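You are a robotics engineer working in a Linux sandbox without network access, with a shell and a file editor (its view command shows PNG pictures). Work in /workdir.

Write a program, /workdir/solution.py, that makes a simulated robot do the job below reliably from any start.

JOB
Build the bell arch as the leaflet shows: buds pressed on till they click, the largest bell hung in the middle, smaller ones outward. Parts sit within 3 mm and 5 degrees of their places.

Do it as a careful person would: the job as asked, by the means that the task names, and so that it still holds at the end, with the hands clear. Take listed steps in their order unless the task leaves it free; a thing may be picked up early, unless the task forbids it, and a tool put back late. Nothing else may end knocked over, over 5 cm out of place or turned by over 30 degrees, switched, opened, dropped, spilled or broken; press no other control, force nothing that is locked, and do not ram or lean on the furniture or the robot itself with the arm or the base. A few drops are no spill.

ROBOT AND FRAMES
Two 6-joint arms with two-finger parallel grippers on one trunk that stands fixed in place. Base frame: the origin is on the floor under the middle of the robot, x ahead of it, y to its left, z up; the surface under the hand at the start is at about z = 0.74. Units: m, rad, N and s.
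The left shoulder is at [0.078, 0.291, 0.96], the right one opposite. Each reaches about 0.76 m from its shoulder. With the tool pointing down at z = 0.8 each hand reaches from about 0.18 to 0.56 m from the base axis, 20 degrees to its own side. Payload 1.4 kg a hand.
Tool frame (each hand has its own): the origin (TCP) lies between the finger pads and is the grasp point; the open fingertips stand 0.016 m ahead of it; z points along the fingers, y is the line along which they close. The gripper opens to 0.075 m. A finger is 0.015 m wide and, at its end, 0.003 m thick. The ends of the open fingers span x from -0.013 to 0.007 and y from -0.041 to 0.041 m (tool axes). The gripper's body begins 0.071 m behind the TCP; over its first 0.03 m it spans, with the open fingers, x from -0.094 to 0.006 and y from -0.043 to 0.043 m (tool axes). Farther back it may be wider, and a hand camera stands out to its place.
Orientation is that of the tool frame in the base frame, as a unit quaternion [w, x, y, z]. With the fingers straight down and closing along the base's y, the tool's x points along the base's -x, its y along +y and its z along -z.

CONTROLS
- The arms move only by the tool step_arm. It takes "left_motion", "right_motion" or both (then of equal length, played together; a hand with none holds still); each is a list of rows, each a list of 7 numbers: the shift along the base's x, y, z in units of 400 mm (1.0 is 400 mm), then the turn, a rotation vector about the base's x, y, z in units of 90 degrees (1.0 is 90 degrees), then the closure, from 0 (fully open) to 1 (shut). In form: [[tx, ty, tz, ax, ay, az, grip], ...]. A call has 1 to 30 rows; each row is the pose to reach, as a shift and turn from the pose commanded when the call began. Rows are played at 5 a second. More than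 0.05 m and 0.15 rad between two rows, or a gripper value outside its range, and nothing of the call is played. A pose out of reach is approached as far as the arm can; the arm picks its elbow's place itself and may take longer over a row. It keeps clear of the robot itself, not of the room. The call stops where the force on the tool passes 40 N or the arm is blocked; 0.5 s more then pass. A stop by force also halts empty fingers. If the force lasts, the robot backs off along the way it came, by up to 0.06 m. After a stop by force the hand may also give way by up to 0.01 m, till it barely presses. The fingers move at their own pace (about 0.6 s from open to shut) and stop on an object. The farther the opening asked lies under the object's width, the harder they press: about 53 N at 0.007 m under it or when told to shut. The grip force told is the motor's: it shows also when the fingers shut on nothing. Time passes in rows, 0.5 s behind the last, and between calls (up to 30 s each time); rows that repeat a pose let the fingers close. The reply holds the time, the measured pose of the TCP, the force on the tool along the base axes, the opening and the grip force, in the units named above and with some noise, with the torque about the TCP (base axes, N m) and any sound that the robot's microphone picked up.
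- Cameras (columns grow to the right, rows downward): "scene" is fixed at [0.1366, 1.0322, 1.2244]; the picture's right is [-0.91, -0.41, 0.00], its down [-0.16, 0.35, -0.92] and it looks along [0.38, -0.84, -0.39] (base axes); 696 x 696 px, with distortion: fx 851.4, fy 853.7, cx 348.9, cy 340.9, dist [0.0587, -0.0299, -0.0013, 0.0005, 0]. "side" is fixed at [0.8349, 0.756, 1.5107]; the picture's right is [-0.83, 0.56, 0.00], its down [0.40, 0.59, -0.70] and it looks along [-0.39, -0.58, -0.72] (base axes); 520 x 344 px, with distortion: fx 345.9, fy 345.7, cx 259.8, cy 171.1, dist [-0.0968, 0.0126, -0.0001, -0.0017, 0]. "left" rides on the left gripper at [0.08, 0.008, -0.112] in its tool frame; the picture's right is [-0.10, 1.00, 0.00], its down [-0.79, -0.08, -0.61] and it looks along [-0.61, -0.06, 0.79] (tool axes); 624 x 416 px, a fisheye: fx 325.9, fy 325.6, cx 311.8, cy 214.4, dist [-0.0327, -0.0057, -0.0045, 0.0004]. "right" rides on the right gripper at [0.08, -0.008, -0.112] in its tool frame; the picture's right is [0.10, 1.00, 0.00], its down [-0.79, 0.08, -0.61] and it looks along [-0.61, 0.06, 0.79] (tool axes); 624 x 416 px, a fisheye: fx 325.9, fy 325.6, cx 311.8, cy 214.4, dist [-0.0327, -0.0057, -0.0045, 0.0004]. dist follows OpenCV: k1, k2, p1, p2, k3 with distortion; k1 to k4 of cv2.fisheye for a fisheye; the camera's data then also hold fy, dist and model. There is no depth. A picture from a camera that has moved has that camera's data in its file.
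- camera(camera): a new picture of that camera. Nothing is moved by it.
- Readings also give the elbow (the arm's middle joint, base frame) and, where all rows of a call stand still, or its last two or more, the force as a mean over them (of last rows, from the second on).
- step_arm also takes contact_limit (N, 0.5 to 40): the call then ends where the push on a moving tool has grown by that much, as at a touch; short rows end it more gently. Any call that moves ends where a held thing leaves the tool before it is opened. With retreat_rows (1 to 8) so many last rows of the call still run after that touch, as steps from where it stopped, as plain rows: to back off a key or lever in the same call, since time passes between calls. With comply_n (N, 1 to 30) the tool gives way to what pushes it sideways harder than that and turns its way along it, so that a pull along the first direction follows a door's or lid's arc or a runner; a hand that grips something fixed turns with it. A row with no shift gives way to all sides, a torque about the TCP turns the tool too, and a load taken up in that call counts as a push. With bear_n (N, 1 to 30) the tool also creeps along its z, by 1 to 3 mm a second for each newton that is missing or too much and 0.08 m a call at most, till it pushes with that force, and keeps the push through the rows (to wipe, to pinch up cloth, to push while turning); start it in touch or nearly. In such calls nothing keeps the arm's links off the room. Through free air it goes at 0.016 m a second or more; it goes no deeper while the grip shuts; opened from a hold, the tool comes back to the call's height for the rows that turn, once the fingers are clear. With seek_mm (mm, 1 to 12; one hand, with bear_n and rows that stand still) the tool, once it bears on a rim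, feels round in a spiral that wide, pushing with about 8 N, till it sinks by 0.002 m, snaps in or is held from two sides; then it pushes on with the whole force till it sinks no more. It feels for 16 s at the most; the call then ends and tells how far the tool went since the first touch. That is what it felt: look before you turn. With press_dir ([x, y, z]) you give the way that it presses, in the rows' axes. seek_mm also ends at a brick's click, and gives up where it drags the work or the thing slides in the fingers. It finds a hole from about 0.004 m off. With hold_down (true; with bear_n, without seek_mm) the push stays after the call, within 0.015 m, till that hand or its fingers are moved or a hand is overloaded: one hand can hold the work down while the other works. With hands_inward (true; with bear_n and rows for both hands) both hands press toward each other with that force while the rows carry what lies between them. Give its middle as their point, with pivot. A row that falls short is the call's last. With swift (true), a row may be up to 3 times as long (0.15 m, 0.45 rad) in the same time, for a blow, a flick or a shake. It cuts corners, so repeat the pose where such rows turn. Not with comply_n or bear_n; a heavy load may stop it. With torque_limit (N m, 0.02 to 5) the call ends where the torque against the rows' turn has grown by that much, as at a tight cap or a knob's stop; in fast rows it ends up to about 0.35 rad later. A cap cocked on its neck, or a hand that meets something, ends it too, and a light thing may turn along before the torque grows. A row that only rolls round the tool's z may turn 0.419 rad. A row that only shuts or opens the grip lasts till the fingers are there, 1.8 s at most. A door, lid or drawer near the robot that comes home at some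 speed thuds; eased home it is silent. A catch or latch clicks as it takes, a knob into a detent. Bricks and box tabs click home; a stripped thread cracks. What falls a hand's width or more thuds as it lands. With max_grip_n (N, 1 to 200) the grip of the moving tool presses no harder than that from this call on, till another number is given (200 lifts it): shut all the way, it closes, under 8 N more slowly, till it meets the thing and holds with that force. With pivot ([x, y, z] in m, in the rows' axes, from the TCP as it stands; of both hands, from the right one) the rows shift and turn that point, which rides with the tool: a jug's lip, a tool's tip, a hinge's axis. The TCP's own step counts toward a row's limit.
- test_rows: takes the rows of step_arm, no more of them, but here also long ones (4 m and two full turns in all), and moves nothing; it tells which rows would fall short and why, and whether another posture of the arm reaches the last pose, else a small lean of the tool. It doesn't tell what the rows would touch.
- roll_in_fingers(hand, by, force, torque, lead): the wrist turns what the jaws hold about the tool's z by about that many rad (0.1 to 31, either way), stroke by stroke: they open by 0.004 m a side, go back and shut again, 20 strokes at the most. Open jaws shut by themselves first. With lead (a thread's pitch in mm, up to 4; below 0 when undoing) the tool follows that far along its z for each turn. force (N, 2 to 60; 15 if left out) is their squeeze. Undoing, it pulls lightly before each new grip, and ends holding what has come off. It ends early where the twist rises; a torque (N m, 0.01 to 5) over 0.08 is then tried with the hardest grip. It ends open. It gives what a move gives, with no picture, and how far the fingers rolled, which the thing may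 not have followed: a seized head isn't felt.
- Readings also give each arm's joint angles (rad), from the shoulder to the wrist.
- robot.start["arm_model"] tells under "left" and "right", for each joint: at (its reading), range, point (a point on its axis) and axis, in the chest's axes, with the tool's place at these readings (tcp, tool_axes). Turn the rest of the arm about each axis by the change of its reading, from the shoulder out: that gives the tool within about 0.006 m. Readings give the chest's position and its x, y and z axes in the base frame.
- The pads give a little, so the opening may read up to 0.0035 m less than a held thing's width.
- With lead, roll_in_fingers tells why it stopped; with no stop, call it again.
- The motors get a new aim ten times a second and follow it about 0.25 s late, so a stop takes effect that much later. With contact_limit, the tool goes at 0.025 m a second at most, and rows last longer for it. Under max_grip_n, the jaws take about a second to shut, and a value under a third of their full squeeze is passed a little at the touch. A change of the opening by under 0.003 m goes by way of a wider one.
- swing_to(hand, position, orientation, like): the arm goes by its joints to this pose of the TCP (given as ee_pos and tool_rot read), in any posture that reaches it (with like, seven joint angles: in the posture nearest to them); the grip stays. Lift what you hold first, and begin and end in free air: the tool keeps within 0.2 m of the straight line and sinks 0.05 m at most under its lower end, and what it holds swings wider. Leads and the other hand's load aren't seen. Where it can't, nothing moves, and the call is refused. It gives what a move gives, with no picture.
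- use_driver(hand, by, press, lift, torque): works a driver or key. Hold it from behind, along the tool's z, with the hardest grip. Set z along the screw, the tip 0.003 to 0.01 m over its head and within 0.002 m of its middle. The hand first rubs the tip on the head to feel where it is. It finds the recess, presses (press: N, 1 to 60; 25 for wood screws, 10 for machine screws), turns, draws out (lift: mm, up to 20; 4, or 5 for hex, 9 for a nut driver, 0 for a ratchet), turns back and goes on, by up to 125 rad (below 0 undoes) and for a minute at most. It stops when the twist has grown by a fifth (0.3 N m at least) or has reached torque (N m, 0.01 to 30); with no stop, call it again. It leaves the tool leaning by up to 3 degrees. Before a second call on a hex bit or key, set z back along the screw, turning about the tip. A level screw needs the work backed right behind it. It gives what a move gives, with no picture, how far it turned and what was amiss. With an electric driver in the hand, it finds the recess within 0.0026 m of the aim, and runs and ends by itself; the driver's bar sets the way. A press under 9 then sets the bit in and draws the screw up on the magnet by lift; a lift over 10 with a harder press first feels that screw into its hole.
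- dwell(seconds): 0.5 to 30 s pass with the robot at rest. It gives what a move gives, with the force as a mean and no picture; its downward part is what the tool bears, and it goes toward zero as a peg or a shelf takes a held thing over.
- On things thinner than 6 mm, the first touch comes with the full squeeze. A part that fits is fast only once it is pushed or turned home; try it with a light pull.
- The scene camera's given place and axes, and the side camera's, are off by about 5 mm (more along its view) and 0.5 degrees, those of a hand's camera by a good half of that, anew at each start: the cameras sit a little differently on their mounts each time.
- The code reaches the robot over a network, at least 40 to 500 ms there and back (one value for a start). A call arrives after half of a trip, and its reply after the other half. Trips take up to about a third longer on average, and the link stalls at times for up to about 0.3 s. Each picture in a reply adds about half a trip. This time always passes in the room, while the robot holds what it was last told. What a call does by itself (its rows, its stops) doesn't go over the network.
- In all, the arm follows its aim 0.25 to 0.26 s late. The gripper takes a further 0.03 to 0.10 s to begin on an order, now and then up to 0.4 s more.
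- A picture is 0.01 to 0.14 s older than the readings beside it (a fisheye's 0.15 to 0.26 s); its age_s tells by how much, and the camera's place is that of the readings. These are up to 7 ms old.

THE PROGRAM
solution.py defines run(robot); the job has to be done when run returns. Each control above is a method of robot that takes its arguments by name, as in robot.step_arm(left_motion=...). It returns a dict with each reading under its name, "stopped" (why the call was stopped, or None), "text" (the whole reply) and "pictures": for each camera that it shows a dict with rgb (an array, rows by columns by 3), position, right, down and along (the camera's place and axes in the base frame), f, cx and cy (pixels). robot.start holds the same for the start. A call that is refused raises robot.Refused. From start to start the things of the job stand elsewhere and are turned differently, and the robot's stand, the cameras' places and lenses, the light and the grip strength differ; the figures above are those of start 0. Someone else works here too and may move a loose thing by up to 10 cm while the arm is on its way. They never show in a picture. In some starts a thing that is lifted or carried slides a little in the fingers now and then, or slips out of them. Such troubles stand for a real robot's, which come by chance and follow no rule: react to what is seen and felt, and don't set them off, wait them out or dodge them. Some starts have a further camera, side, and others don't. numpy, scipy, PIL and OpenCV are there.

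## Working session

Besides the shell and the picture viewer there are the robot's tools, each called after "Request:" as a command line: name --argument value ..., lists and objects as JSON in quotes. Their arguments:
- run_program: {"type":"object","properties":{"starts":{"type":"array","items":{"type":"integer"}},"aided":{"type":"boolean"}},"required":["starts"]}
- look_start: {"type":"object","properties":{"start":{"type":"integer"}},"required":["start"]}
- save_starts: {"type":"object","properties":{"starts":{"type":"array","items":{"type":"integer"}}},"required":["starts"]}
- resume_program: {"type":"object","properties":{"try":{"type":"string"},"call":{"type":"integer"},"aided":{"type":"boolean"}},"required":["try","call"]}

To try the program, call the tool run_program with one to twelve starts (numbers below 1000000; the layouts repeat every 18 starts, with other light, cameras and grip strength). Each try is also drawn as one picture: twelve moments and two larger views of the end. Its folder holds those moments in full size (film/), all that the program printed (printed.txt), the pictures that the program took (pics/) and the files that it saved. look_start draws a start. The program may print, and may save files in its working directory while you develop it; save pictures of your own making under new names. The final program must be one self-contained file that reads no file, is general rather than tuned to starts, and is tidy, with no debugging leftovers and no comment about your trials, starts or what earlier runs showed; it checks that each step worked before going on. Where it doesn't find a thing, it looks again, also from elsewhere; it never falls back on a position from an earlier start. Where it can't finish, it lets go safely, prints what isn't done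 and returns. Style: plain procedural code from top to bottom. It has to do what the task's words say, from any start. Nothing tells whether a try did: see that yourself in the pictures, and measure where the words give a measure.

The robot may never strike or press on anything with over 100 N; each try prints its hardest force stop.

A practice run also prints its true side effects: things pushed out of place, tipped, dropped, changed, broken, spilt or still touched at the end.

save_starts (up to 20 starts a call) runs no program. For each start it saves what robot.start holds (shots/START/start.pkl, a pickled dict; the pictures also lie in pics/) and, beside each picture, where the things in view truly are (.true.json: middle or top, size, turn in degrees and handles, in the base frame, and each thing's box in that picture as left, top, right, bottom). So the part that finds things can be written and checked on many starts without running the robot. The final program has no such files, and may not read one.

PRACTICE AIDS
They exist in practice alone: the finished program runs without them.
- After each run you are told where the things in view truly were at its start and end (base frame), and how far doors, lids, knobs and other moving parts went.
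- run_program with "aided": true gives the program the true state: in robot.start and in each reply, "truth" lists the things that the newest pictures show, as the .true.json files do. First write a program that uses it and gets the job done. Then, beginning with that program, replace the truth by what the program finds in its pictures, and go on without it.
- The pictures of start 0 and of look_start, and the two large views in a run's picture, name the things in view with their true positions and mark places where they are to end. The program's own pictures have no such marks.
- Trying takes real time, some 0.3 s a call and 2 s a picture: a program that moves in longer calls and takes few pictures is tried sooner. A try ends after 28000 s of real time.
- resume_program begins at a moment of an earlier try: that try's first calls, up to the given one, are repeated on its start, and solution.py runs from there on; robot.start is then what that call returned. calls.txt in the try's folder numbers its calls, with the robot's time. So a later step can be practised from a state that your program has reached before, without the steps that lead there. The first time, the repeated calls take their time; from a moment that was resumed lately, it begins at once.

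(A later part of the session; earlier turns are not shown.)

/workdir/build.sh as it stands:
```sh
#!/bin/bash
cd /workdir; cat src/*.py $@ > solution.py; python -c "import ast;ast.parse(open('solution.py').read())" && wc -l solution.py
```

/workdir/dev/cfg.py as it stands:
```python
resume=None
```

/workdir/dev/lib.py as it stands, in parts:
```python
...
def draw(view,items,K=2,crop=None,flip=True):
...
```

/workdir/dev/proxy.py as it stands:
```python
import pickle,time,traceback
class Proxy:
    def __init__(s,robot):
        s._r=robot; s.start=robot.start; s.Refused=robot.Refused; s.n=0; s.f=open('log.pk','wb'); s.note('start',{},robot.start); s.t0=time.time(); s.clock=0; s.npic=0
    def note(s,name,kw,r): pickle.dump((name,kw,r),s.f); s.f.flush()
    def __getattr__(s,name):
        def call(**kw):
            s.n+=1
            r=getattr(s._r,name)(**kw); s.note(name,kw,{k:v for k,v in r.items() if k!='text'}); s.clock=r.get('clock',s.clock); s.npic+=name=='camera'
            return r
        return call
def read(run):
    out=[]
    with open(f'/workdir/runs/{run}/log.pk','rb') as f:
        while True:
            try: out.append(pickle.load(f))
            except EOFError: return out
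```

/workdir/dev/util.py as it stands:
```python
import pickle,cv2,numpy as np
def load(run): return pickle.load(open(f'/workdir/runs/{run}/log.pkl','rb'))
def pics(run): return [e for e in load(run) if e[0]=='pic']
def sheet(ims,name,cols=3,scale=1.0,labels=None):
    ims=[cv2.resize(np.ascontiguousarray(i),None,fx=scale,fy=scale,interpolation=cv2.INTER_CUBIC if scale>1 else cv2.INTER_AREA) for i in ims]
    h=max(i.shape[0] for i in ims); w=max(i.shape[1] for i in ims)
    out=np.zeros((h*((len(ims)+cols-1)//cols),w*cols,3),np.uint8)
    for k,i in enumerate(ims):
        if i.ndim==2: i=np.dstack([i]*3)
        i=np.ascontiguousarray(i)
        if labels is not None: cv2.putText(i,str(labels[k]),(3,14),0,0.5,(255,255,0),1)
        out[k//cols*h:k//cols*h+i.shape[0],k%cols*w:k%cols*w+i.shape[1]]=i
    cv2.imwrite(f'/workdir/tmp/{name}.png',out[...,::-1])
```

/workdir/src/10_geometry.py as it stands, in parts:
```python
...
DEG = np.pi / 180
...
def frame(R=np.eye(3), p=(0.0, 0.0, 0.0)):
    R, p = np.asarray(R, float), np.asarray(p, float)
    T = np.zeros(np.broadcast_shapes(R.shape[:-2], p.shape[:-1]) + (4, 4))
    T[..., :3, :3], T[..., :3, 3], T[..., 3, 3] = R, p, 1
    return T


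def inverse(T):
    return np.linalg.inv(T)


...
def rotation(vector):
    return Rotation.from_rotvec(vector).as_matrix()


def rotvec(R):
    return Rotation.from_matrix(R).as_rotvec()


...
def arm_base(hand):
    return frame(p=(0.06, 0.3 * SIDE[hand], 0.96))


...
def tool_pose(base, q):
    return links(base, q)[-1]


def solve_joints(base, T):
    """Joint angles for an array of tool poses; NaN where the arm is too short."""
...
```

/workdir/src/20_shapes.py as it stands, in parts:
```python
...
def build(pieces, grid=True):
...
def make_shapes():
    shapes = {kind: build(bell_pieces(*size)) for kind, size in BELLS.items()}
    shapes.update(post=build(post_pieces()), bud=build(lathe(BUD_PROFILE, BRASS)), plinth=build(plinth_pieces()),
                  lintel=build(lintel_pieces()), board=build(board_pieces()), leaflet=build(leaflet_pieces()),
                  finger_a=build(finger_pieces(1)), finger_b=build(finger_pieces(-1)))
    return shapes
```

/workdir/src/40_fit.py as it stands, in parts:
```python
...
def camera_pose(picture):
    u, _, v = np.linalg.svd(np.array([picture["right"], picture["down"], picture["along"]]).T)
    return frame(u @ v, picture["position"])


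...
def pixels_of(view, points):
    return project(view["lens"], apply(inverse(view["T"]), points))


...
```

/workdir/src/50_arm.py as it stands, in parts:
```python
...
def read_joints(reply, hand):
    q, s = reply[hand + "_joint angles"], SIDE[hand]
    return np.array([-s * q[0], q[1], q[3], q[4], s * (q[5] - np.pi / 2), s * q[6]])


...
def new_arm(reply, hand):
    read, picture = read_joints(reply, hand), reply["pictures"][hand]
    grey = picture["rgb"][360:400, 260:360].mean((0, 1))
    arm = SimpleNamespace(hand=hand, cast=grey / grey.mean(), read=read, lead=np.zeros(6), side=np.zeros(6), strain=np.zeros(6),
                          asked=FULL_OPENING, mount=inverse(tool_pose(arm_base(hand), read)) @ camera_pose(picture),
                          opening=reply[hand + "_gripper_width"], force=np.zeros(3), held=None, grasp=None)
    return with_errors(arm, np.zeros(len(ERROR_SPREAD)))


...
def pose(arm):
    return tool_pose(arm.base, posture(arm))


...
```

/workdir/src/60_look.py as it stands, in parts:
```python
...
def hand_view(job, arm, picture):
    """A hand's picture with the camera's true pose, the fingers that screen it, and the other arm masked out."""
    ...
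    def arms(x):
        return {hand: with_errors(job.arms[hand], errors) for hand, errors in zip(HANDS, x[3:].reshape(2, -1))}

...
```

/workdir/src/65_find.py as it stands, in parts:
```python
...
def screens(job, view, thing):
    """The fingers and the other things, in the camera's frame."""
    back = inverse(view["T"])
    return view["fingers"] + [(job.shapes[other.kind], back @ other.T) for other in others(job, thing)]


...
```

Request:
run_program --starts '[9,15]' --aided true

```text
start 9: the program ran to its end; ended at 293 s after 168 calls; force stops 0; side effects: none; picture: runs/007_start9/film.png
truly, at the start (base frame, m): rosewood plinth middle [0.44, 0.066, 0.775], turned -90.0 degrees; turned post middle [0.525, 0.39, 0.847], turned -169.0 degrees; turned post middle [0.419, -0.257, 0.847], turned -163.0 degrees; lintel middle [0.285, 0.066, 0.799], turned -90.0 degrees; tiny brass bell middle [0.27, -0.184, 0.78], turned -90.0 degrees; small brass bell middle [0.291, 0.416, 0.783], turned 71.0 degrees; medium brass bell middle [0.383, -0.316, 0.786], turned -166.0 degrees; large brass bell middle [0.346, 0.337, 0.789], turned -59.0 degrees; medium brass bell middle [0.267, 0.34, 0.786], turned -147.0 degrees; small brass bell middle [0.562, -0.03, 0.765], turned 12.0 degrees; tiny brass bell middle [0.292, -0.334, 0.78], turned -115.0 degrees; brass bud middle [0.221, 0.175, 0.778], turned 178.0 degrees; brass bud middle [0.434, -0.343, 0.778], turned 9.0 degrees; blue felt board middle [0.37, 0.066, 0.755], turned -90.0 degrees
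truly, at the end (base frame, m): rosewood plinth middle [0.44, 0.066, 0.775], turned -90.0 degrees; turned post middle [0.457, 0.23, 0.862], turned 163.0 degrees; turned post middle [0.458, -0.099, 0.862], turned -130.0 degrees; lintel middle [0.357, 0.09, 0.79], turned -90.0 degrees; tiny brass bell middle [0.27, -0.184, 0.78], turned -90.0 degrees; small brass bell middle [0.291, 0.416, 0.783], turned 71.0 degrees; medium brass bell middle [0.383, -0.316, 0.786], turned -166.0 degrees; large brass bell middle [0.346, 0.337, 0.789], turned -59.0 degrees; medium brass bell middle [0.267, 0.34, 0.786], turned -147.0 degrees; small brass bell middle [0.562, -0.03, 0.765], turned 12.0 degrees; tiny brass bell middle [0.292, -0.334, 0.78], turned -115.0 degrees; brass bud middle [0.221, 0.175, 0.778], turned 178.0 degrees; brass bud middle [0.434, -0.343, 0.778], turned 9.0 degrees
420. -260.  838.]
  lower 0 0 height 2.8 of 19.0 force [7.7 2.2 1. ]
  down [1.8 1.  0.4] force [6.2 3.3 4.2]
  press 8 [ 0.2  0.4 -0.5] clock: 141.1
left_ee_pos: [0.2108, 0.4864, 1.0203]
left_tool_rot: [0.019, -0.391, 0.92, -0.001]
left_ft_force: [0.2, 2.1, -0.2]
left_mean force: [0.85, 1.63, 0.48]
left_torque: [0.04, -0.01, -0.06]
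left_gripper_width: 0.0749
left_gripper_force: 0.0
left_joint angles: [-0.888, 0.023, 0.0, 1.635, 1.449, 1.553, -0.086]
left_elbow: [0.0771, 0.3199, 1.2242]
right_ee_pos: [0.4571, -0.0934, 0.9416]
right_tool_rot: [0.203, -0.265, 0.941, 0.055]
right_ft_force: [4.0, 1.1, 9.5]
right_mean force: [4.29, 1.84, 7.51]
right_torque: [-0.24, 0.34, 0.01]
right_gripper_width: 0.0086
right_gripper_force: 56.0
right_joint angles: [0.476, 0.459, 0.0, 1.422, 0.834, 1.546, -0.066]
right_elbow: [0.1821, -0.2371, 1.197]
right joints allow a turn about the tool's z of: [2.094, -2.094]
chest position: [-0.0, 0.0, 0.96]
chest axes: [[1.0, 0.0, 0.0001], [0.0, 1.0, 0.0], [-0.0001, 0.0, 1.0]]
  check 0.5639829047124388 [ 0.8  0.9 -0.4] [-0.2  0.5 -0. ]
#73 t145 r187 post goal 1 left pin 20 p0 m2.1 from [527. 389. 838.]
  lower 0 0 height 19.6 of 19.0 force [ 1.8 -0.2  8.6]
  lower 1 0 height 19.6 of 19.0 force [ 3.8 -0.3  8.6]
  lower -1 0 height 11.0 of 19.0 force [ 0.7 -0.4  2.3]
  down [ 0.1 -0.3  0.6] force [ 2.9 -0.1  7.4]
  press 8 [-0.   0.  -0.2] clock: 254.9
left_ee_pos: [0.4558, 0.2288, 0.942]
left_tool_rot: [0.192, 0.115, 0.974, -0.043]
left_ft_force: [3.3, -0.7, 10.2]
left_mean force: [2.43, 0.05, 8.85]
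left_torque: [0.19, 0.35, 0.0]
left_gripper_width: 0.0086
left_gripper_force: 55.7
left_joint angles: [0.157, 0.311, 0.0, 1.621, 0.819, 1.503, -0.065]
left_elbow: [0.1599, 0.2841, 1.2111]
right_ee_pos: [0.2024, -0.4792, 1.0243]
right_tool_rot: [0.008, 0.372, 0.928, -0.01]
right_ft_force: [1.5, -1.5, 0.1]
right_mean force: [1.04, -1.04, 0.09]
right_torque: [-0.02, -0.05, 0.0]
right_gripper_width: 0.0277
right_gripper_force: 0.1
right_joint angles: [-0.873, -0.009, 0.0, 1.655, 1.471, 1.581, -0.11]
right_elbow: [0.0711, -0.314, 1.224]
left joints allow a turn about the tool's z of: [2.094, -2.094]
chest position: [-0.0, -0.0001, 0.96]
chest axes: [[1.0, 0.0, 0.0002], [0.0, 1.0, 0.0001], [-0.0002, -0.0001, 1.0]]
  check 0.5636256540673831 [ 0.1 -0.1  0.6] [ 0.4  0.4 -0. ]
#150 t258 r323 lintel rest left crest 0 p0 m1.1 from [304.  64. 783.]
#165 t282 r350 lintel goal 0 left hooks 28 p0 m0.7 from [370.  94. 774.]
no move lintel
end 168 292.9 358

start 15: the program ran to its end; ended at 1118 s after 698 calls; force stops 0; side effects: none; picture: runs/007_start15/film.png
truly, at the start (base frame, m): rosewood plinth middle [0.483, 0.047, 0.775], turned -92.0 degrees; turned post middle [0.514, 0.452, 0.847], turned -35.0 degrees; turned post middle [0.415, -0.351, 0.847], turned 117.0 degrees; lintel middle [0.329, 0.051, 0.799], turned -92.0 degrees; tiny brass bell middle [0.306, -0.198, 0.78], turned -92.0 degrees; small brass bell middle [0.452, 0.442, 0.783], turned -167.0 degrees; medium brass bell middle [0.561, -0.232, 0.786], turned 115.0 degrees; large brass bell middle [0.367, 0.435, 0.789], turned 51.0 degrees; medium brass bell middle [0.399, 0.125, 0.786], turned -105.0 degrees; small brass bell middle [0.284, -0.262, 0.783], turned -158.0 degrees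; tiny brass bell middle [0.35, -0.326, 0.78], turned -80.0 degrees; brass bud middle [0.476, 0.345, 0.778], turned -128.0 degrees; brass bud middle [0.547, -0.305, 0.778], turned 36.0 degrees; blue felt board middle [0.413, 0.049, 0.755], turned -92.0 degrees
truly, at the end (base frame, m): rosewood plinth middle [0.482, 0.047, 0.775], turned -92.0 degrees; turned post middle [0.502, 0.211, 0.863], turned -63.0 degrees; turned post middle [0.49, -0.119, 0.863], turned 163.0 degrees; lintel middle [0.47, 0.047, 0.949], turned -92.0 degrees; tiny brass bell middle [0.306, -0.198, 0.78], turned -92.0 degrees; small brass bell middle [0.452, 0.442, 0.783], turned -167.0 degrees; medium brass bell middle [0.452, 0.004, 0.902], turned 88.0 degrees; large brass bell middle [0.454, 0.047, 0.899], turned 87.0 degrees; medium brass bell middle [0.455, 0.09, 0.902], turned -92.0 degrees; small brass bell middle [0.363, 0.016, 0.766], turned 44.0 degrees; tiny brass bell middle [0.35, -0.326, 0.78], turned -80.0 degrees; brass bud middle [0.496, 0.211, 0.962], turned -167.0 degrees; brass bud middle [0.484, -0.119, 0.962], turned 97.0 degrees; blue felt board middle [0.413, 0.049, 0.755], turned -92.0 degrees; bell arch leaflet middle [0.742, 0.115, 0.873], turned -93.0 degrees
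: 0.1
right_joint angles: [-1.014, 0.119, 0.0, 1.728, 1.405, 1.524, -0.14]
right_elbow: [0.087, -0.3439, 1.222]
left joints allow a turn about the tool's z of: [1.047, -3.142]
chest position: [-0.0003, -0.0001, 0.9601]
chest axes: [[1.0, 0.0, 0.0003], [0.0, 1.0, 0.0], [-0.0003, 0.0, 1.0]]
  press 26 [ 5.1 -0.7 -1.7] clock: 898.8
left_ee_pos: [0.5129, 0.2074, 0.9549]
left_tool_rot: [0.276, 0.49, 0.813, -0.154]
left_ft_force: [-4.0, 5.5, 23.9]
left_mean force: [-2.09, 4.76, 20.58]
left_torque: [-0.17, 0.8, -0.2]
left_gripper_width: 0.0213
left_gripper_force: 51.9
left_joint angles: [0.089, 0.473, 0.0, 1.388, 0.876, 1.056, -0.888]
left_elbow: [0.1999, 0.288, 1.195]
right_ee_pos: [0.1851, -0.4976, 0.9793]
right_tool_rot: [-0.033, 0.424, 0.904, 0.049]
right_ft_force: [1.6, -1.5, 0.6]
right_mean force: [0.83, -1.47, -0.06]
right_torque: [0.01, -0.05, 0.03]
right_gripper_width: 0.0397
right_gripper_force: 0.0
right_joint angles: [-1.014, 0.119, 0.0, 1.728, 1.405, 1.524, -0.14]
right_elbow: [0.087, -0.3429, 1.2219]
left joints allow a turn about the tool's z of: [1.047, -3.142]
chest position: [-0.0005, -0.0001, 0.9601]
chest axes: [[1.0, 0.0, 0.0005], [0.0, 1.0, 0.0], [-0.0005, 0.0, 1.0]]
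  check 0.5843212385976774 [-1.3  0.5  2.5] [-0.  -0.1 -0. ]
#584 t902 r1158 large goal 0 left ring 30 p0 m1.6 from [368. 435. 774.]
  check 0.6289277217589909 [ 3.4 -0.9 -5.2] [-0.4  1.8 -1.4]
#608 t948 r1234 medium goal 1 left ring 40 p0 m1.2 from [399. 126. 773.]
  check 0.6396613681811 [ 0.4 -1.3 -3.5] [-0.8 -3.   0.2]
#641 t1002 r1324 medium goal -1 right ring 30 p0 m1.0 from [ 564. -233.  770.]
  check 0.6133372265325235 [ 3.1 -1.8 -6.2] [-0.9 -0.7 -0. ]
#670 t1057 r1383 small goal -2 left ring 30 p0 m1.0 from [ 283. -263.  770.]
  check 0.046693323842885784 [-1.3 -0.6 -2.7] [ 1.1 -0.7 -0.1]
#696 t1110 r1441 small goal 2 left ring 30 p0 m0.9 from [454. 443. 770.]
^^^^^^^^^^^^^^^^^^^^^^^
  File "solution.py", line 802, in play
    reply = job.robot.step_arm(**{arm.hand + "_motion": motion_rows(arm, aims)}, **options)
  File "/workdir/dev/proxy.py", line 9, in call
    r=getattr(s._r,name)(**kw); s.note(name,kw,{k:v for k,v in r.items() if k!='text'}); s.clock=r.get('clock',s.clock); s.npic+=name=='camera'
           ~~~~~~~~~~~~^^
Refused: row 1 steps farther than a row can; nothing moved

end 698 1118.0 1450
```

```bash
cd /workdir
grep -v "^left_\|^right_\|^chest\|joints allow" runs/007_start15/printed.txt | cut -c1-170; grep -i "sound\|click\|hear" runs/007_start15/printed.txt | head
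```

```text
found [('lea', 0), ('pli', 63), ('lin', 68), ('pos', 62), ('pos', 55), ('bud', 54), ('sma', 53), ('tin', 52), ('med', 54), ('bud', 54), ('med', 51), ('tin', 50), ('lar', 
#28 t48 r86 post goal 1 left pin 20 p0 m2.0 from [516. 453. 839.]
  lower 0 0 height 19.0 of 19.0 force [ 6.4 -1.5  3.9]
  lower 1 0 height 8.6 of 19.0 force [ 6.9 -2.2  1.2]
  down [-0.8 -0.2 -0.6] force [ 7.3 -2.6  3.1]
  press 8 [-3.5  0.5 -1.5] clock: 178.1
  check 0.6262958969527889 [ 1.4 -0.9 -0.8] [0.3 0.7 0. ]
#100 t182 r226 post goal -1 right pin 20 p0 m2.0 from [ 414. -352.  838.]
  lower 0 0 height 21.6 of 19.0 force [7.  1.7 1.3]
  lower 1 0 height 19.1 of 19.0 force [7.  2.3 6.9]
  lower -1 0 height 18.3 of 19.0 force [7.5 2.7 4.8]
  lower 0 1 height 19.2 of 19.0 force [5.3 1.8 6.8]
  lower 0 -1 height 18.2 of 19.0 force [7.6 3.2 4.6]
  lower 2 0 height 16.7 of 19.0 force [4.3 1.2 6.8]
  lower -2 0 height 17.5 of 19.0 force [6.1 2.3 8.4]
  lower 1 1 height 13.0 of 19.0 force [6.5 2.8 2.3]
  down [-0.4 -1.2 -0.2] force [4.3 1.4 2.2]
  press 8 [-1.5 -0.7 -1.2] clock: 437.6
  check 0.5784719817706027 [ 1.3  0.6 -1. ] [-0.2  0.4  0. ]
#284 t441 r530 lintel rest left crest 30 p0 m2.2 from [347.  50. 783.]
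#305 t478 r563 lintel goal 0 right hooks 35 p0 m1.9 from [ 407. -161.  774.]
  lower 0 0 height 34.4 of 34.0 force [ 2.9  2.2 -0.1]
  lower 1 0 height 34.1 of 34.0 force [3.  3.4 1. ]
  lower -1 0 height 34.0 of 34.0 force [6.8 6.7 1.4]
  lower 0 1 height 33.3 of 34.0 force [6.4 6.2 2.5]
  lower 0 -1 height 34.3 of 34.0 force [5.  6.6 2.9]
  lower 2 0 height 27.5 of 34.0 force [4.4 4.2 1.1]
  down [ 4.   0.9 -0.1] force [2.7 2.9 2.4]
  press 8 [ 4.3  2.7 -1.5] clock: 717.0
  check 0.5222516771404812 [ 1.8  0.5 -0.6] [-0.  -1.8 -0.1]
#469 t720 r849 bud goal -1 right base 30 p0 m1.8 from [ 548. -307.  772.]
  lower 0 0 height 3.0 of 12.0 force [8.1 1.5 4.8]
  down [-0.4  2.1  2.6] force [6.7 1.1 6. ]
  press 8 [-1.9 -0.2 -0.5] clock: 801.5
  press 16 [ 0.   1.3 -2. ] clock: 804.6
  press 26 [15.9  6.4 -0.7] clock: 807.7
heard: pop
  check 0.6002873650423887 [-0.8 -1.7  2.8] [-0.3 -0.7  0. ]
#527 t811 r996 bud goal 1 left base 30 p0 m1.6 from [478. 346. 772.]
  lower 0 0 height 4.0 of 12.0 force [6.3 0.6 3.1]
  down [ 1.5 -1.2  1.6] force [6.3 0.6 5.3]
  press 8 [-1.8 -0.2 -0.3] clock: 892.6
  press 16 [-0.2 -3.9 -1.8] clock: 895.7
  press 26 [ 5.1 -0.7 -1.7] clock: 898.8
  check 0.5843212385976774 [-1.3  0.5  2.5] [-0.  -0.1 -0. ]
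#584 t902 r1158 large goal 0 left ring 30 p0 m1.6 from [368. 435. 774.]
  check 0.6289277217589909 [ 3.4 -0.9 -5.2] [-0.4  1.8 -1.4]
#608 t948 r1234 medium goal 1 left ring 40 p0 m1.2 from [399. 126. 773.]
  check 0.6396613681811 [ 0.4 -1.3 -3.5] [-0.8 -3.   0.2]
#641 t1002 r1324 medium goal -1 right ring 30 p0 m1.0 from [ 564. -233.  770.]
  check 0.6133372265325235 [ 3.1 -1.8 -6.2] [-0.9 -0.7 -0. ]
#670 t1057 r1383 small goal -2 left ring 30 p0 m1.0 from [ 283. -263.  770.]
  check 0.046693323842885784 [-1.3 -0.6 -2.7] [ 1.1 -0.7 -0.1]
#696 t1110 r1441 small goal 2 left ring 30 p0 m0.9 from [454. 443. 770.]
^^^^^^^^^^^^^^^^^^^^^^^
  File "solution.py", line 802, in play
    reply = job.robot.step_arm(**{arm.hand + "_motion": motion_rows(arm, aims)}, **options)
  File "/workdir/dev/proxy.py", line 9, in call
    r=getattr(s._r,name)(**kw); s.note(name,kw,{k:v for k,v in r.items() if k!='text'}); s.clock=r.get('clock',s.clock); s.npic+=name=='camera'
           ~~~~~~~~~~~~^^
Refused: row 1 steps farther than a row can; nothing moved

end 698 1118.0 1450
heard: pop
```

View /workdir/runs/007_start15/film.png

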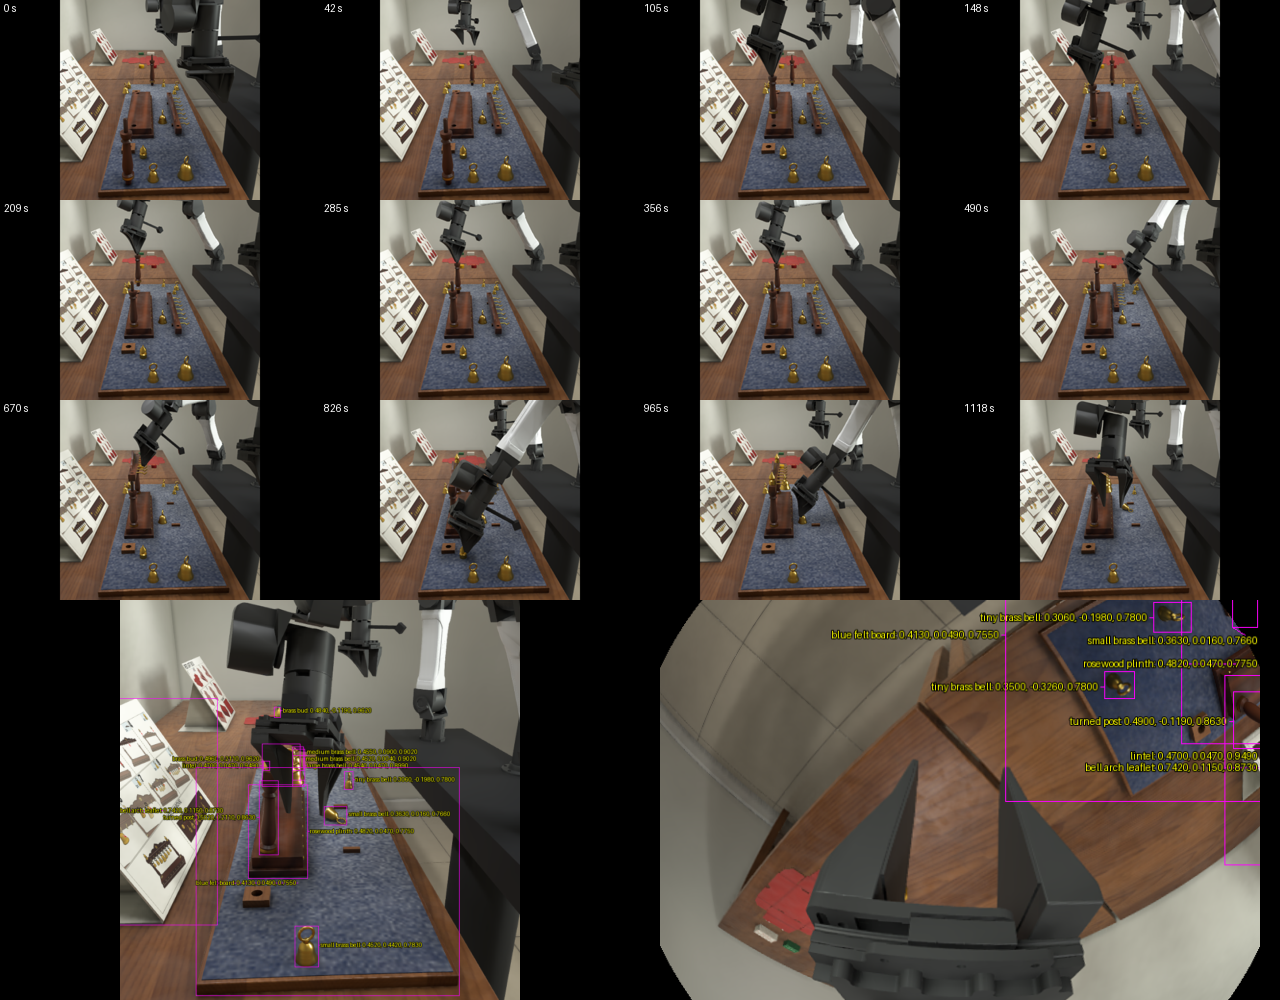

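```bash
cd /workdir/dev && cat > rv.py <<'E'
from lib import *
import copy
_f='/workdir/tmp/shapes.pkl'
if not os.path.exists(_f) or os.path.getmtime(_f)<max(os.path.getmtime(f'/workdir/src/{k}.py') for k in('15_sizes','20_shapes')): pickle.dump(make_shapes(),open(_f,'wb'))
SH=pickle.load(open(_f,'rb'))
class Run:
    def __init__(s,name):
        s.L=read(name); s.calls={}; s.views={}; n=0; last=None
        for e in s.L[1:]:
            if e[0]=='view':
                n=e[1]['n']-1; s.views[n+1]=dict(e[1],state=e[2])
                if last: s.views[last]['after']=e[2]
                last=n+1
            else: n+=1; s.calls[n]=e
    def job(s,n,after=False):
        v=s.views[n]; job=SimpleNamespace(shapes=SH,**copy.deepcopy(v['state'])); arm=job.arms[v['hand']]
        view=hand_view(job,arm,s.calls[n][2]['pictures'][v['hand']])
        if after and 'after' in v:
            job=SimpleNamespace(shapes=SH,**copy.deepcopy(v['after'])); a=job.arms[v['hand']]; a.read,a.side=arm.read,arm.side; arm=a
        if arm.held is not None: arm.held.T=pose(arm)@arm.grasp
        return job,arm,view
    def truth(s,n): return s.calls[n][2].get('truth',[])
    def ls(s,a=0,b=9999): print(*[f"{n}:{v['hand'][0]}:{v['by'][-1]}" for n,v in s.views.items() if a<=n<=b])
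    def pic(s,n,K=1,centre=None,size=None,after=True,plain=False):
        job,arm,view=s.job(n,after)
        im=draw(view,[] if plain else [(SH[t.kind],inverse(view['T'])@t.T,screens(job,view,t)) for t in job.things]+[(sh,T,[]) for sh,T in view['fingers']],K,flip=False)
        if size:
            c=np.array(centre if centre is not None else (312,250),float)
            if len(c)==3: c=pixels_of(view,c)
            c=(c*K).astype(int); im=np.pad(im,((size,size),(size,size),(0,0)))[c[1]+size//2:c[1]+size//2+size,c[0]+size//2:c[0]+size//2+size]
        im=np.ascontiguousarray(im[::-1,::-1]); cv2.putText(im,str(n),(3,14),0,.5,(255,255,255),1); return im
    def moves(s,a,b):
        for n in range(a,b+1):
            name,kw,r=s.calls[n]
            if name!='step_arm': print(n,name); continue
            h='left' if 'left_motion' in kw else 'right'; m=np.array(kw[h+'_motion'])
            print(n,h[0],len(m),(m[-1,:3]*400).round(1),(m[-1,3:6]*90).round(1),'->',(np.array(r[h+'_ee_pos'])*1000).round(1),'F',r[h+'_ft_force'],'w',round(r[h+'_gripper_width']*1000,1),r['stopped'] or '',{k:v for k,v in r.items() if not k.startswith(('left','right','chest')) and k not in('stopped','clock','truth','pictures','taken') or ' hand ' in k} or '',{k:v for k,v in kw.items() if 'motion' not in k} or '')
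E
python - <<'E'
from rv import *
R=Run('007_start15'); R.ls(0,130); R.ls(470,700)
print([(n,c[2].get('heard')) for n,c in R.calls.items() if c[2].get('heard')]); print([(n,c[2].get('stopped')) for n,c in R.calls.items() if c[2].get('stopped')])
R.moves(513,527); R.moves(570,584); R.moves(688,697)
E
```

```text
2:l:survey 4:l:survey 6:l:survey 8:l:survey 10:l:survey 12:l:survey 14:l:survey 16:r:survey 18:r:survey 20:r:survey 22:r:survey 24:r:survey 26:r:survey 28:r:survey 31:l:take 34:l:take 39:l:take 46:l:line_up 52:l:line_up 58:l:line_up 62:l:line_up 64:l:line_up 75:l:line_up 81:l:line_up 87:l:line_up 95:l:leave 97:l:leave 100:l:leave 103:r:take 105:r:take 114:r:take 118:r:line_up 124:r:line_up 130:r:line_up
471:r:take 475:r:take 484:r:take 491:r:line_up 497:r:line_up 499:r:line_up 505:r:line_up 511:r:line_up 517:r:line_up 520:r:leave 524:r:leave 527:r:leave 530:l:take 535:l:take 544:l:take 547:l:line_up 551:l:line_up 557:l:line_up 563:l:line_up 569:l:line_up 577:l:leave 581:l:leave 584:l:leave 587:l:take 591:l:take 596:l:take 601:l:line_up 604:l:line_up 608:l:leave 610:l:take 614:l:take 623:l:take 627:l:line_up 633:l:line_up 637:l:line_up 641:l:leave 644:r:take 648:r:take 656:r:take 663:r:line_up 666:r:line_up 670:r:leave 673:l:take 680:l:take 689:l:take 692:l:line_up 696:l:leave
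[(518, 'snap'), (523, 'pop'), (576, 'snap'), (582, 'pop'), (695, 'thud')]
[]
513 r 4 [-1.   4.6 -8. ] [1.5 0.6 0.5] -> [ 496.6 -118.1  973.9] F [1.1, -0.4, 1.4] w 20.8   
514 r 4 [-1.1 -0.4 -1.6] [-0.1  0.3  0. ] -> [ 495.6 -118.2  968.7] F [2.1, -0.4, 1.4] w 20.8   
515 r 4 [ 0.6  0.2 10.7] [ 0.1 -0.4 -0. ] -> [ 495.4 -118.1  972.8] F [-8.3, -2.9, -4.2] w 20.8   
516 r 4 [ 0.9  0.3 -8. ] [-0.  0. -0.] -> [ 495.6 -117.8  972.6] F [-0.8, -1.2, 0.3] w 20.8   
517 camera
518 r 7 [-4.1 -4.5 -6.7] [-1.9 -1.  -0.7] -> [ 497.5 -117.5  960.6] F [8.1, 1.5, 4.8] w 20.8  {'heard': 'snap'} 
519 r 4 [ 1.1 -2.2 -8. ] [ 0.  -0.  -0.3] -> [ 496.3 -117.8  960.1] F [6.7, 1.1, 6.0] w 20.8   
520 camera
521 r 12 [-0.8  2.2  6.7] [ 1.  -0.7  0.3] -> [ 494.4 -117.8  959.7] F [6.0, -0.5, 9.1] w 20.8   {'bear_n': 8, 'press_dir': [0, 0, -1]}
522 r 12 [-0. -0. -0.] [-0.  0.  0.] -> [ 494.6 -116.   958.2] F [2.2, -1.1, 15.9] w 20.8   {'bear_n': 16, 'press_dir': [0, 0, -1]}
523 r 12 [-0. -0. -0.] [-0.  0.  0.] -> [ 510.7 -110.1  958.6] F [-3.3, -4.5, 22.6] w 20.8  {'heard': 'pop'} {'bear_n': 26, 'press_dir': [0, 0, -1]}
524 camera
525 r 1 [-0. -0. -0.] [-0.  0.  0.] -> [ 519.4 -111.3  960.6] F [-3.9, -4.9, 19.5] w 39.7   {'max_grip_n': 200}
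526 r 5 [-14.7 -21.6  44. ] [1.1 0.1 0.7] -> [ 504.2 -122.9  960. ] F [4.1, 1.0, 9.3] w 39.7   
527 camera
570 l 4 [-0.2 -4.3 -9.5] [-1.4  0.3 -0.4] -> [508.2 211.5 970.8] F [6.0, -0.1, 1.5] w 20.8   
571 l 4 [-0.6  0.1  9. ] [-0.  -0.1 -0. ] -> [506.9 211.7 971.1] F [-2.0, -0.1, -4.1] w 20.8   
572 l 4 [ 0.9 -0.1  1.4] [-0.  -0.3  0. ] -> [507.3 211.7 974. ] F [-3.1, 0.3, -3.5] w 20.8   
573 l 4 [  0.6  -0.1 -15.2] [ 0.2  2.  -0. ] -> [507.8 211.1 974.3] F [-7.4, 0.4, -3.8] w 20.8   
574 l 4 [-0.7  0.1 -9.7] [ 0.   0.4 -0. ] -> [508.2 210.9 970.6] F [-0.2, -0.3, 1.8] w 20.8   
575 l 6 [-0.5  3.   3.1] [ 1.1 -1.4  1.9] -> [508.  211.4 960.3] F [6.3, 0.6, 3.1] w 20.8   
576 l 4 [ 0.2  0.9 -8. ] [-0.  -0.   0.1] -> [509.2 210.5 959.1] F [6.3, 0.6, 5.3] w 20.8  {'heard': 'snap'} 
577 camera
578 l 12 [ 0.4 -5.1  7. ] [-1.7 -0.4 -0.6] -> [507.3 210.3 958.2] F [4.6, 0.5, 8.8] w 20.8   {'bear_n': 8, 'press_dir': [0, 0, -1]}
579 l 12 [0. 0. 0.] [ 0. -0.  0.] -> [507.9 207.9 956.8] F [0.8, 2.6, 14.4] w 20.8   {'bear_n': 16, 'press_dir': [0, 0, -1]}
580 l 12 [0. 0. 0.] [ 0. -0.  0.] -> [512.9 207.4 954.9] F [-4.0, 5.5, 23.9] w 21.3   {'bear_n': 26, 'press_dir': [0, 0, -1]}
581 camera
582 l 1 [0. 0. 0.] [ 0. -0.  0.] -> [529.4 206.8 956.6] F [-3.9, 4.2, 18.7] w 40.2  {'heard': 'pop'} {'max_grip_n': 200}
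583 l 5 [-16.7  18.5  57.9] [-1.  -2.6 -1.6] -> [511.7 216.6 957.3] F [6.7, -0.5, 4.8] w 40.2   
584 camera
688 l 6 [11.3 -2.7 44.3] [-1.5 -1.1 -0.3] -> [ 283.5 -249.8  818.1] F [-1.9, 5.4, -1.4] w 21.1   
689 camera
690 l 26 [141.9 223.1 119.7] [ 0.9 -3.  68.4] -> [425.8 -34.3 928.2] F [6.0, -6.3, 0.6] w 21.1   
691 l 4 [ 5.  -1.1  3.2] [-1.1 -2.3  0.3] -> [426.3 -32.2 931.5] F [5.7, -6.7, 1.4] w 21.1   
692 camera
693 l 13 [ 25.9  -7.4 -19.8] [-1.   1.1 -2.2] -> [447.1 -31.7 928.4] F [-6.5, 5.9, -3.2] w 21.1   
694 l 1 [0. 0. 0.] [ 0. -0.  0.] -> [446.8 -32.1 928.8] F [-0.8, 1.7, -0.7] w 40.2   {'max_grip_n': 200}
695 l 5 [-19.9   4.   61.1] [-0.5 -2.2  0.6] -> [437.9 -32.4 966.6] F [1.2, -0.3, -2.3] w 40.2  {'heard': 'thud'} 
696 camera
697 l 30 [  4.9 421.7 -46.7] [-1.8 12.  76.4] -> [448.9 390.3 950.4] F [-0.2, -0.5, 1.2] w 40.2   
```

```bash
cd /workdir/dev && cat > t30.py <<'E'
from rv import *
def track(R,h,a,b):
    base=arm_base(h); q=read_joints(R.L[0][2],h); T=tool_pose(base,q); out=[]
    for n in sorted(R.calls):
        name,kw,r=R.calls[n]
        if name!='step_arm': continue
        if h+'_motion' in kw:
            m=np.array(kw[h+'_motion'])[-1]; c0=solve_joints(base,T); T=frame(rotation(m[3:6]*np.pi/2)@T[:3,:3],T[:3,3]+m[:3]*.4); c=solve_joints(base,T); q1=read_joints(r,h)
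            if a<=n<=b: print(n,len(kw[h+'_motion']),'dc',*[f'{v:6.2f}' for v in (c-c0)/DEG],' dq',*[f'{v:6.2f}' for v in (q1-q)/DEG],' lag',*[f'{v:5.2f}' for v in (c-q1)/DEG])
            q=q1
if __name__=='__main__': track(Run(sys.argv[1]),sys.argv[2],int(sys.argv[3]),int(sys.argv[4]))
E
python t30.py 007_start15 left 29 94
```

```text
30 11 dc -36.72  18.60 -27.11 -11.73  -4.24  26.92  dq -36.61  18.22 -26.59 -10.71  -3.21  25.50  lag  0.06  1.51 -1.60 -0.54 -0.69  0.81
32 6 dc   0.92   2.70   8.28  -8.58   1.89   0.93  dq   0.63   2.58   6.42  -8.71   0.40   0.86  lag  0.36  1.63  0.27 -0.40  0.81  0.87
33 4 dc  -0.00   0.00   0.46   0.01  -1.82  -0.02  dq   0.06   0.29   0.17   0.00  -0.40   0.23  lag  0.30  1.35  0.55 -0.40 -0.61  0.63
35 5 dc  -1.09   2.43   2.16  -4.45   1.87   0.09  dq  -0.40   2.41   2.41  -4.07   0.52   0.11  lag -0.39  1.37  0.31 -0.77  0.74  0.61
36 4 dc   0.00  -0.00  -1.89  -0.39   0.01  -0.00  dq  -0.06   0.00  -0.29  -0.52   0.17   0.00  lag -0.33  1.37 -1.30 -0.65  0.58  0.61
37 1 dc   0.00  -0.00  -0.00  -0.00   0.00   0.00  dq   0.00   0.11  -0.11   0.00   0.00   0.00  lag -0.33  1.26 -1.18 -0.65  0.58  0.61
38 6 dc  -0.27   0.81  -9.33  10.06   0.00   0.02  dq  -0.34   0.63  -8.88   8.48   0.11   0.06  lag -0.26  1.44 -1.63  0.93  0.47  0.57
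40 20 dc -29.13  -7.02   4.54   0.59  -2.85  -3.08  dq -29.11  -6.82   4.41   2.29  -1.89  -2.98  lag -0.28  1.24 -1.51 -0.78 -0.49  0.47
41 4 dc  -0.00   0.00  -0.21  -0.01   1.64  -0.05  dq   0.00   0.17  -0.92   0.00   0.57   0.00  lag -0.28  1.07 -0.80 -0.78  0.58  0.42
42 4 dc   0.00  -2.00   2.46  -0.00  -1.69   0.03  dq  -0.06  -0.06   0.92  -0.06  -0.29   0.00  lag -0.22 -0.87  0.74 -0.73 -0.82  0.46
43 4 dc  -0.00  -0.29   0.00  -0.00   1.44  -0.03  dq   0.00  -0.11   0.17   0.00   0.17   0.00  lag -0.22 -1.05  0.57 -0.73  0.45  0.42
44 4 dc   0.00   0.01  -1.95  -0.05   0.00  -0.00  dq   0.00   0.11  -0.40   0.00   0.00   0.00  lag -0.22 -1.15 -0.98 -0.78  0.45  0.42
45 4 dc  -0.00  -1.72  -0.21   0.05   0.00   0.00  dq   0.00  -0.80   0.00   0.00   0.11   0.00  lag -0.22 -2.07 -1.19 -0.74  0.34  0.42
47 4 dc   0.01   2.03   2.01   0.02  -1.79   0.09  dq   0.00   0.00   0.23  -0.11  -0.69   0.00  lag -0.21 -0.04  0.59 -0.60 -0.77  0.51
48 4 dc  -0.00   0.52   0.03  -0.00   1.66  -0.03  dq   0.00   0.00   0.40   0.00   0.17   0.00  lag -0.22  0.48  0.22 -0.61  0.72  0.48
49 4 dc   0.00   0.51  -2.05  -0.00   0.00  -0.00  dq   0.00   0.06  -0.34   0.00   0.23   0.00  lag -0.22  0.94 -1.48 -0.61  0.49  0.48
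50 4 dc   0.00   0.42   0.01   0.00  -0.00  -0.00  dq  -0.11   0.40  -0.69  -0.11   0.00   0.00  lag -0.10  0.95 -0.79 -0.49  0.49  0.48
51 4 dc   0.00  -1.84   2.49  -0.00   0.12  -0.00  dq   0.00  -0.06   0.69  -0.11   0.00   0.00  lag -0.10 -0.84  1.01 -0.38  0.61  0.48
53 5 dc  -0.00   0.03   6.62  -5.63   0.25   0.00  dq   0.00  -0.11   6.59  -4.70   0.11   0.00  lag -0.10 -0.69  1.05 -1.31  0.74  0.48
54 4 dc  -0.00   0.00   0.15  -1.22  -0.00   0.00  dq   0.00   0.00   0.52  -1.60   0.17   0.00  lag -0.10 -0.69  0.68 -0.93  0.57  0.48
55 4 dc   0.00  -0.32   0.18  -0.00  -0.00  -0.00  dq   0.00   0.00   0.00   0.00   0.00   0.00  lag -0.10 -1.01  0.86 -0.93  0.57  0.48
56 4 dc   0.00  -0.25  -0.00  -0.00  -0.00  -0.00  dq   0.00   0.00   0.00   0.00   0.00   0.00  lag -0.10 -1.26  0.85 -0.93  0.57  0.48
57 4 dc   0.00  -0.25  -0.01  -0.00  -0.00  -0.00  dq   0.00  -0.11   0.23  -0.06   0.00   0.00  lag -0.10 -1.40  0.62 -0.87  0.57  0.48
59 4 dc   0.00  -0.46   0.15   0.00  -1.58   0.02  dq   0.00   0.00   0.00   0.00  -0.17   0.11  lag -0.10 -1.85  0.77 -0.87 -0.84  0.39
60 4 dc   0.00  -0.39  -0.02   0.00  -0.00  -0.00  dq   0.00  -0.11   0.00   0.00   0.00  -0.11  lag -0.10 -2.13  0.75 -0.86 -0.84  0.51
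61 4 dc   0.00  -0.28  -0.02   0.00  -0.00  -0.00  dq   0.00  -0.29   0.00   0.00   0.00   0.11  lag -0.10 -2.13  0.73 -0.86 -0.84  0.39
63 4 dc   0.00  -0.00  -0.04   1.63  -0.18   0.00  dq   0.00   0.00   0.00   0.17  -0.23   0.00  lag -0.10 -2.13  0.69  0.60 -0.79  0.40
65 4 dc   0.00  -0.06  -0.00   0.00  -0.00  -0.00  dq   0.00   0.00   0.06   0.23   0.00   0.00  lag -0.10 -2.19  0.63  0.37 -0.79  0.40
66 4 dc  -0.00   0.00   0.04  -1.73  -0.00   0.00  dq  -0.11  -0.11   0.00   0.00   0.00   0.00  lag  0.02 -2.07  0.67 -1.36 -0.80  0.40
67 4 dc  -0.01   1.92  -1.74  -0.06   1.69  -0.05  dq   0.00   0.23  -0.06  -0.23   0.29   0.00  lag  0.01 -0.38 -1.00 -1.19  0.61  0.35
68 4 dc   0.00  -1.71  -0.12   0.03  -0.01   0.00  dq   0.11  -0.11  -0.11  -0.17   0.00   0.00  lag -0.10 -1.98 -1.01 -0.99  0.60  0.35
69 4 dc  -0.00  -0.00  -0.04   1.76  -0.01   0.01  dq   0.00  -0.17   0.00   0.06   0.00   0.00  lag -0.10 -1.81 -1.05  0.72  0.59  0.36
70 8 dc   0.51  -1.03   6.18  -5.04  -1.85  -1.29  dq   0.17  -1.72   3.90  -2.58  -0.29  -0.29  lag  0.23 -1.12  1.23 -1.75 -0.97 -0.65
71 2 dc  -0.00   1.93  -4.70   4.34   0.02   1.26  dq   0.00   0.23  -2.29   1.89  -0.11   0.17  lag  0.23  0.58 -1.18  0.71 -0.84  0.44
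72 4 dc   0.00   1.11  -0.53  -0.00  -0.00  -0.00  dq   0.00   0.29  -0.29   0.11  -0.17   0.00  lag  0.23  1.41 -1.43  0.59 -0.67  0.44
73 4 dc  -0.00   0.90  -0.39   0.02   1.53  -0.00  dq   0.00   0.97  -0.63   0.17   0.17   0.00  lag  0.23  1.34 -1.19  0.43  0.69  0.44
74 4 dc   0.00   0.08  -0.00   0.00  -0.00  -0.00  dq   0.11   0.00   0.00   0.00   0.00   0.00  lag  0.11  1.42 -1.19  0.44  0.69  0.44
76 4 dc   0.00   0.33  -0.15   0.01   0.45  -0.00  dq  -0.11   0.80  -0.40   0.11   0.52   0.00  lag  0.23  0.95 -0.94  0.33  0.62  0.44
77 4 dc   0.01  -2.14   1.81  -0.01  -0.01  -0.01  dq   0.00  -0.11   0.11   0.00   0.00   0.00  lag  0.24 -1.07  0.76  0.32  0.62  0.43
78 4 dc   0.00  -0.32  -0.00  -0.00  -0.00  -0.00  dq   0.00  -0.06   0.11   0.11   0.00   0.00  lag  0.24 -1.33  0.64  0.20  0.62  0.43
79 4 dc  -0.00  -0.14  -1.90  -0.02  -0.02   0.01  dq   0.11   0.06  -0.34   0.11   0.00   0.00  lag  0.12 -1.53 -0.92  0.07  0.60  0.44
80 4 dc   0.00   0.00  -0.16  -0.00   0.00  -0.00  dq   0.00   0.00  -0.17   0.00   0.00   0.00  lag  0.12 -1.53 -0.91  0.06  0.60  0.44
82 4 dc   0.00  -0.18  -0.00  -0.01  -1.60   0.04  dq  -0.11  -0.06   0.00  -0.11  -0.17   0.00  lag  0.24 -1.65 -0.91  0.17 -0.83  0.47
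83 4 dc   0.00  -0.12  -0.01   0.00  -0.00  -0.00  dq   0.00   0.00   0.00   0.11   0.00   0.11  lag  0.24 -1.77 -0.92  0.06 -0.83  0.36
84 4 dc   0.00  -0.12  -0.01   0.00  -0.00  -0.00  dq   0.00   0.00  -0.11   0.00   0.00   0.00  lag  0.24 -1.89 -0.81  0.06 -0.83  0.36
85 4 dc   0.00  -0.00  -0.00   0.09   0.00  -0.00  dq   0.00  -0.11   0.00   0.00   0.00   0.00  lag  0.24 -1.78 -0.81  0.15 -0.83  0.36
86 4 dc  -0.01   1.75   0.09  -0.02   0.02   0.00  dq   0.00   0.11   0.00   0.00  -0.11   0.00  lag  0.24 -0.14 -0.73  0.13 -0.70  0.36
88 4 dc   0.00   0.00  -0.00   0.20  -0.11   0.00  dq   0.00   0.00   0.00   0.00   0.00   0.00  lag  0.24 -0.14 -0.73  0.33 -0.81  0.36
89 4 dc   0.00  -0.04   1.78   0.02   0.01  -0.01  dq   0.00   0.00   0.23   0.06  -0.23   0.00  lag  0.24 -0.18  0.82  0.29 -0.57  0.35
90 4 dc   0.00  -1.78  -0.08   0.01   1.56  -0.03  dq   0.11  -0.11   0.40   0.00   0.23   0.00  lag  0.13 -1.84  0.33  0.30  0.76  0.32
91 4 dc   0.00   0.07  -2.15  -0.02   0.00  -0.00  dq   0.00   0.00  -1.03   0.11   0.17  -0.11  lag  0.13 -1.77 -0.79  0.16  0.60  0.43
92 4 dc   0.00  -0.05   2.22   0.01  -1.59   0.04  dq   0.00  -0.11   0.69   0.00  -0.29   0.00  lag  0.13 -1.71  0.74  0.17 -0.71  0.47
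93 7 dc   0.34  -0.81   3.97  -5.10  -0.24  -0.08  dq   0.00  -0.40   3.90  -3.78   0.00   0.11  lag  0.47 -2.11  0.81 -1.14 -0.95  0.28
94 6 dc  -0.01  -0.02   3.44  -3.42   0.00   0.01  dq   0.11  -0.80   3.32  -2.92   0.00   0.40  lag  0.35 -1.33  0.93 -1.64 -0.94 -0.12
```

```bash
cd /workdir/dev && cat > t31.py <<'E'
from rv import *
R=Run('007_start15'); h='left'; base=arm_base(h); D=[];E=[]
mount=inverse(tool_pose(base,read_joints(R.L[0][2],h)))@camera_pose(R.L[0][2]['pictures'][h])
for n,(name,kw,r) in R.calls.items():
    if name=='step_arm' and h+'_motion' in kw:
        q=read_joints(r,h); T=tool_pose(base,q); w,x,y,z=r[h+'_tool_rot']; M=Rotation.from_quat([x,y,z,w]).as_matrix()
        D.append(np.r_[(T[:3,3]-r[h+'_ee_pos'])*1000,rotvec(M@T[:3,:3].T)/DEG]); Te=frame(M,r[h+'_ee_pos'])
    if name=='camera' and h in r['pictures']:
        Tc=camera_pose(r['pictures'][h])@inverse(mount); E.append(np.r_[(Tc-Te)[:3,3]*1000,rotvec(Tc[:3,:3]@Te[:3,:3].T)/DEG,(Tc-T)[:3,3]*1000,rotvec(Tc[:3,:3]@T[:3,:3].T)/DEG])
print(np.mean(D,0),np.std(D,0)); print(np.median(E,0),1.48*np.median(np.abs(E-np.median(E,0)),0))
print({k:v for k,v in R.calls[31][2]['pictures'][h].items() if k!='rgb'})
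for n in range(54,66):
    r=R.calls[n][2]
    if 'clock' in r: print(n,r['left_ee_pos'],r['left_tool_rot'],r['left_joint angles'],r['right_ee_pos'],r['right_joint angles'],r['chest position'])
E
python t31.py
```

```text
[-0.   -0.01  0.02  0.01 -0.   -0.01] [0.27 0.28 0.33 0.06 0.07 0.06]
[-0.08  0.64 -0.6  -0.01 -0.03  0.04 -0.07  0.69 -0.63 -0.01 -0.03  0.03] [0.51 0.74 0.31 0.06 0.06 0.04 0.51 0.94 0.46 0.05 0.05 0.06]
{'position': array([0.38, 0.42, 1.07]), 'right': array([-0.14,  0.99,  0.01]), 'down': array([0.53, 0.07, 0.84]), 'along': array([ 0.83,  0.13, -0.54]), 'f': 325.9, 'cx': 311.8, 'cy': 214.4, 'fy': 325.6, 'dist': array([-0.03, -0.01, -0.  ,  0.  ]), 'model': 'fisheye', 'age_s': 0.227}
54 [0.5062, 0.2119, 0.9577] [0.163, 0.149, 0.975, -0.034] [0.185, 0.59, 0.0, 1.143, 1.08, 1.513, -0.11] [0.2097, -0.4827, 1.0177] [-0.88, 0.016, 0.0, 1.655, 1.445, 1.56, -0.066] [0.0, -0.0001, 0.9601]
55 [0.5061, 0.2118, 0.9577] [0.163, 0.149, 0.975, -0.034] [0.185, 0.59, 0.0, 1.143, 1.08, 1.513, -0.11] [0.2097, -0.4827, 1.0177] [-0.88, 0.017, 0.0, 1.655, 1.445, 1.56, -0.066] [0.0, -0.0001, 0.9601]
56 [0.5061, 0.2118, 0.9577] [0.163, 0.149, 0.975, -0.034] [0.185, 0.59, 0.0, 1.143, 1.08, 1.513, -0.11] [0.2098, -0.4827, 1.0177] [-0.88, 0.017, 0.0, 1.655, 1.445, 1.56, -0.066] [0.0, -0.0001, 0.9601]
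57 [0.5058, 0.2119, 0.9573] [0.163, 0.149, 0.975, -0.035] [0.185, 0.588, 0.0, 1.147, 1.079, 1.513, -0.11] [0.2098, -0.4828, 1.0178] [-0.88, 0.017, 0.0, 1.653, 1.445, 1.56, -0.066] [0.0, -0.0001, 0.9601]
59 [0.5053, 0.211, 0.9576] [0.162, 0.149, 0.975, -0.036] [0.185, 0.588, 0.0, 1.147, 1.079, 1.51, -0.108] [0.2098, -0.4828, 1.0178] [-0.88, 0.017, 0.0, 1.653, 1.447, 1.56, -0.066] [0.0, -0.0001, 0.9601]
60 [0.5052, 0.2109, 0.9577] [0.162, 0.15, 0.975, -0.037] [0.185, 0.586, 0.0, 1.147, 1.079, 1.51, -0.11] [0.2098, -0.4828, 1.0178] [-0.88, 0.017, 0.0, 1.653, 1.447, 1.56, -0.066] [0.0, -0.0001, 0.9601]
61 [0.5052, 0.2109, 0.9602] [0.165, 0.149, 0.974, -0.036] [0.185, 0.581, 0.0, 1.147, 1.079, 1.51, -0.108] [0.2098, -0.4828, 1.0178] [-0.88, 0.017, 0.0, 1.653, 1.447, 1.56, -0.066] [0.0, -0.0001, 0.9601]
63 [0.5041, 0.2106, 0.96] [0.163, 0.15, 0.974, -0.038] [0.185, 0.581, 0.0, 1.147, 1.082, 1.506, -0.108] [0.2101, -0.4829, 1.0179] [-0.88, 0.017, 0.0, 1.653, 1.447, 1.56, -0.066] [0.0, -0.0001, 0.9601]
65 [0.5032, 0.2105, 0.9599] [0.161, 0.15, 0.975, -0.037] [0.185, 0.581, 0.0, 1.148, 1.086, 1.506, -0.108] [0.2101, -0.4829, 1.0179] [-0.88, 0.017, 0.0, 1.653, 1.447, 1.559, -0.066] [0.0, -0.0001, 0.9601]
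```

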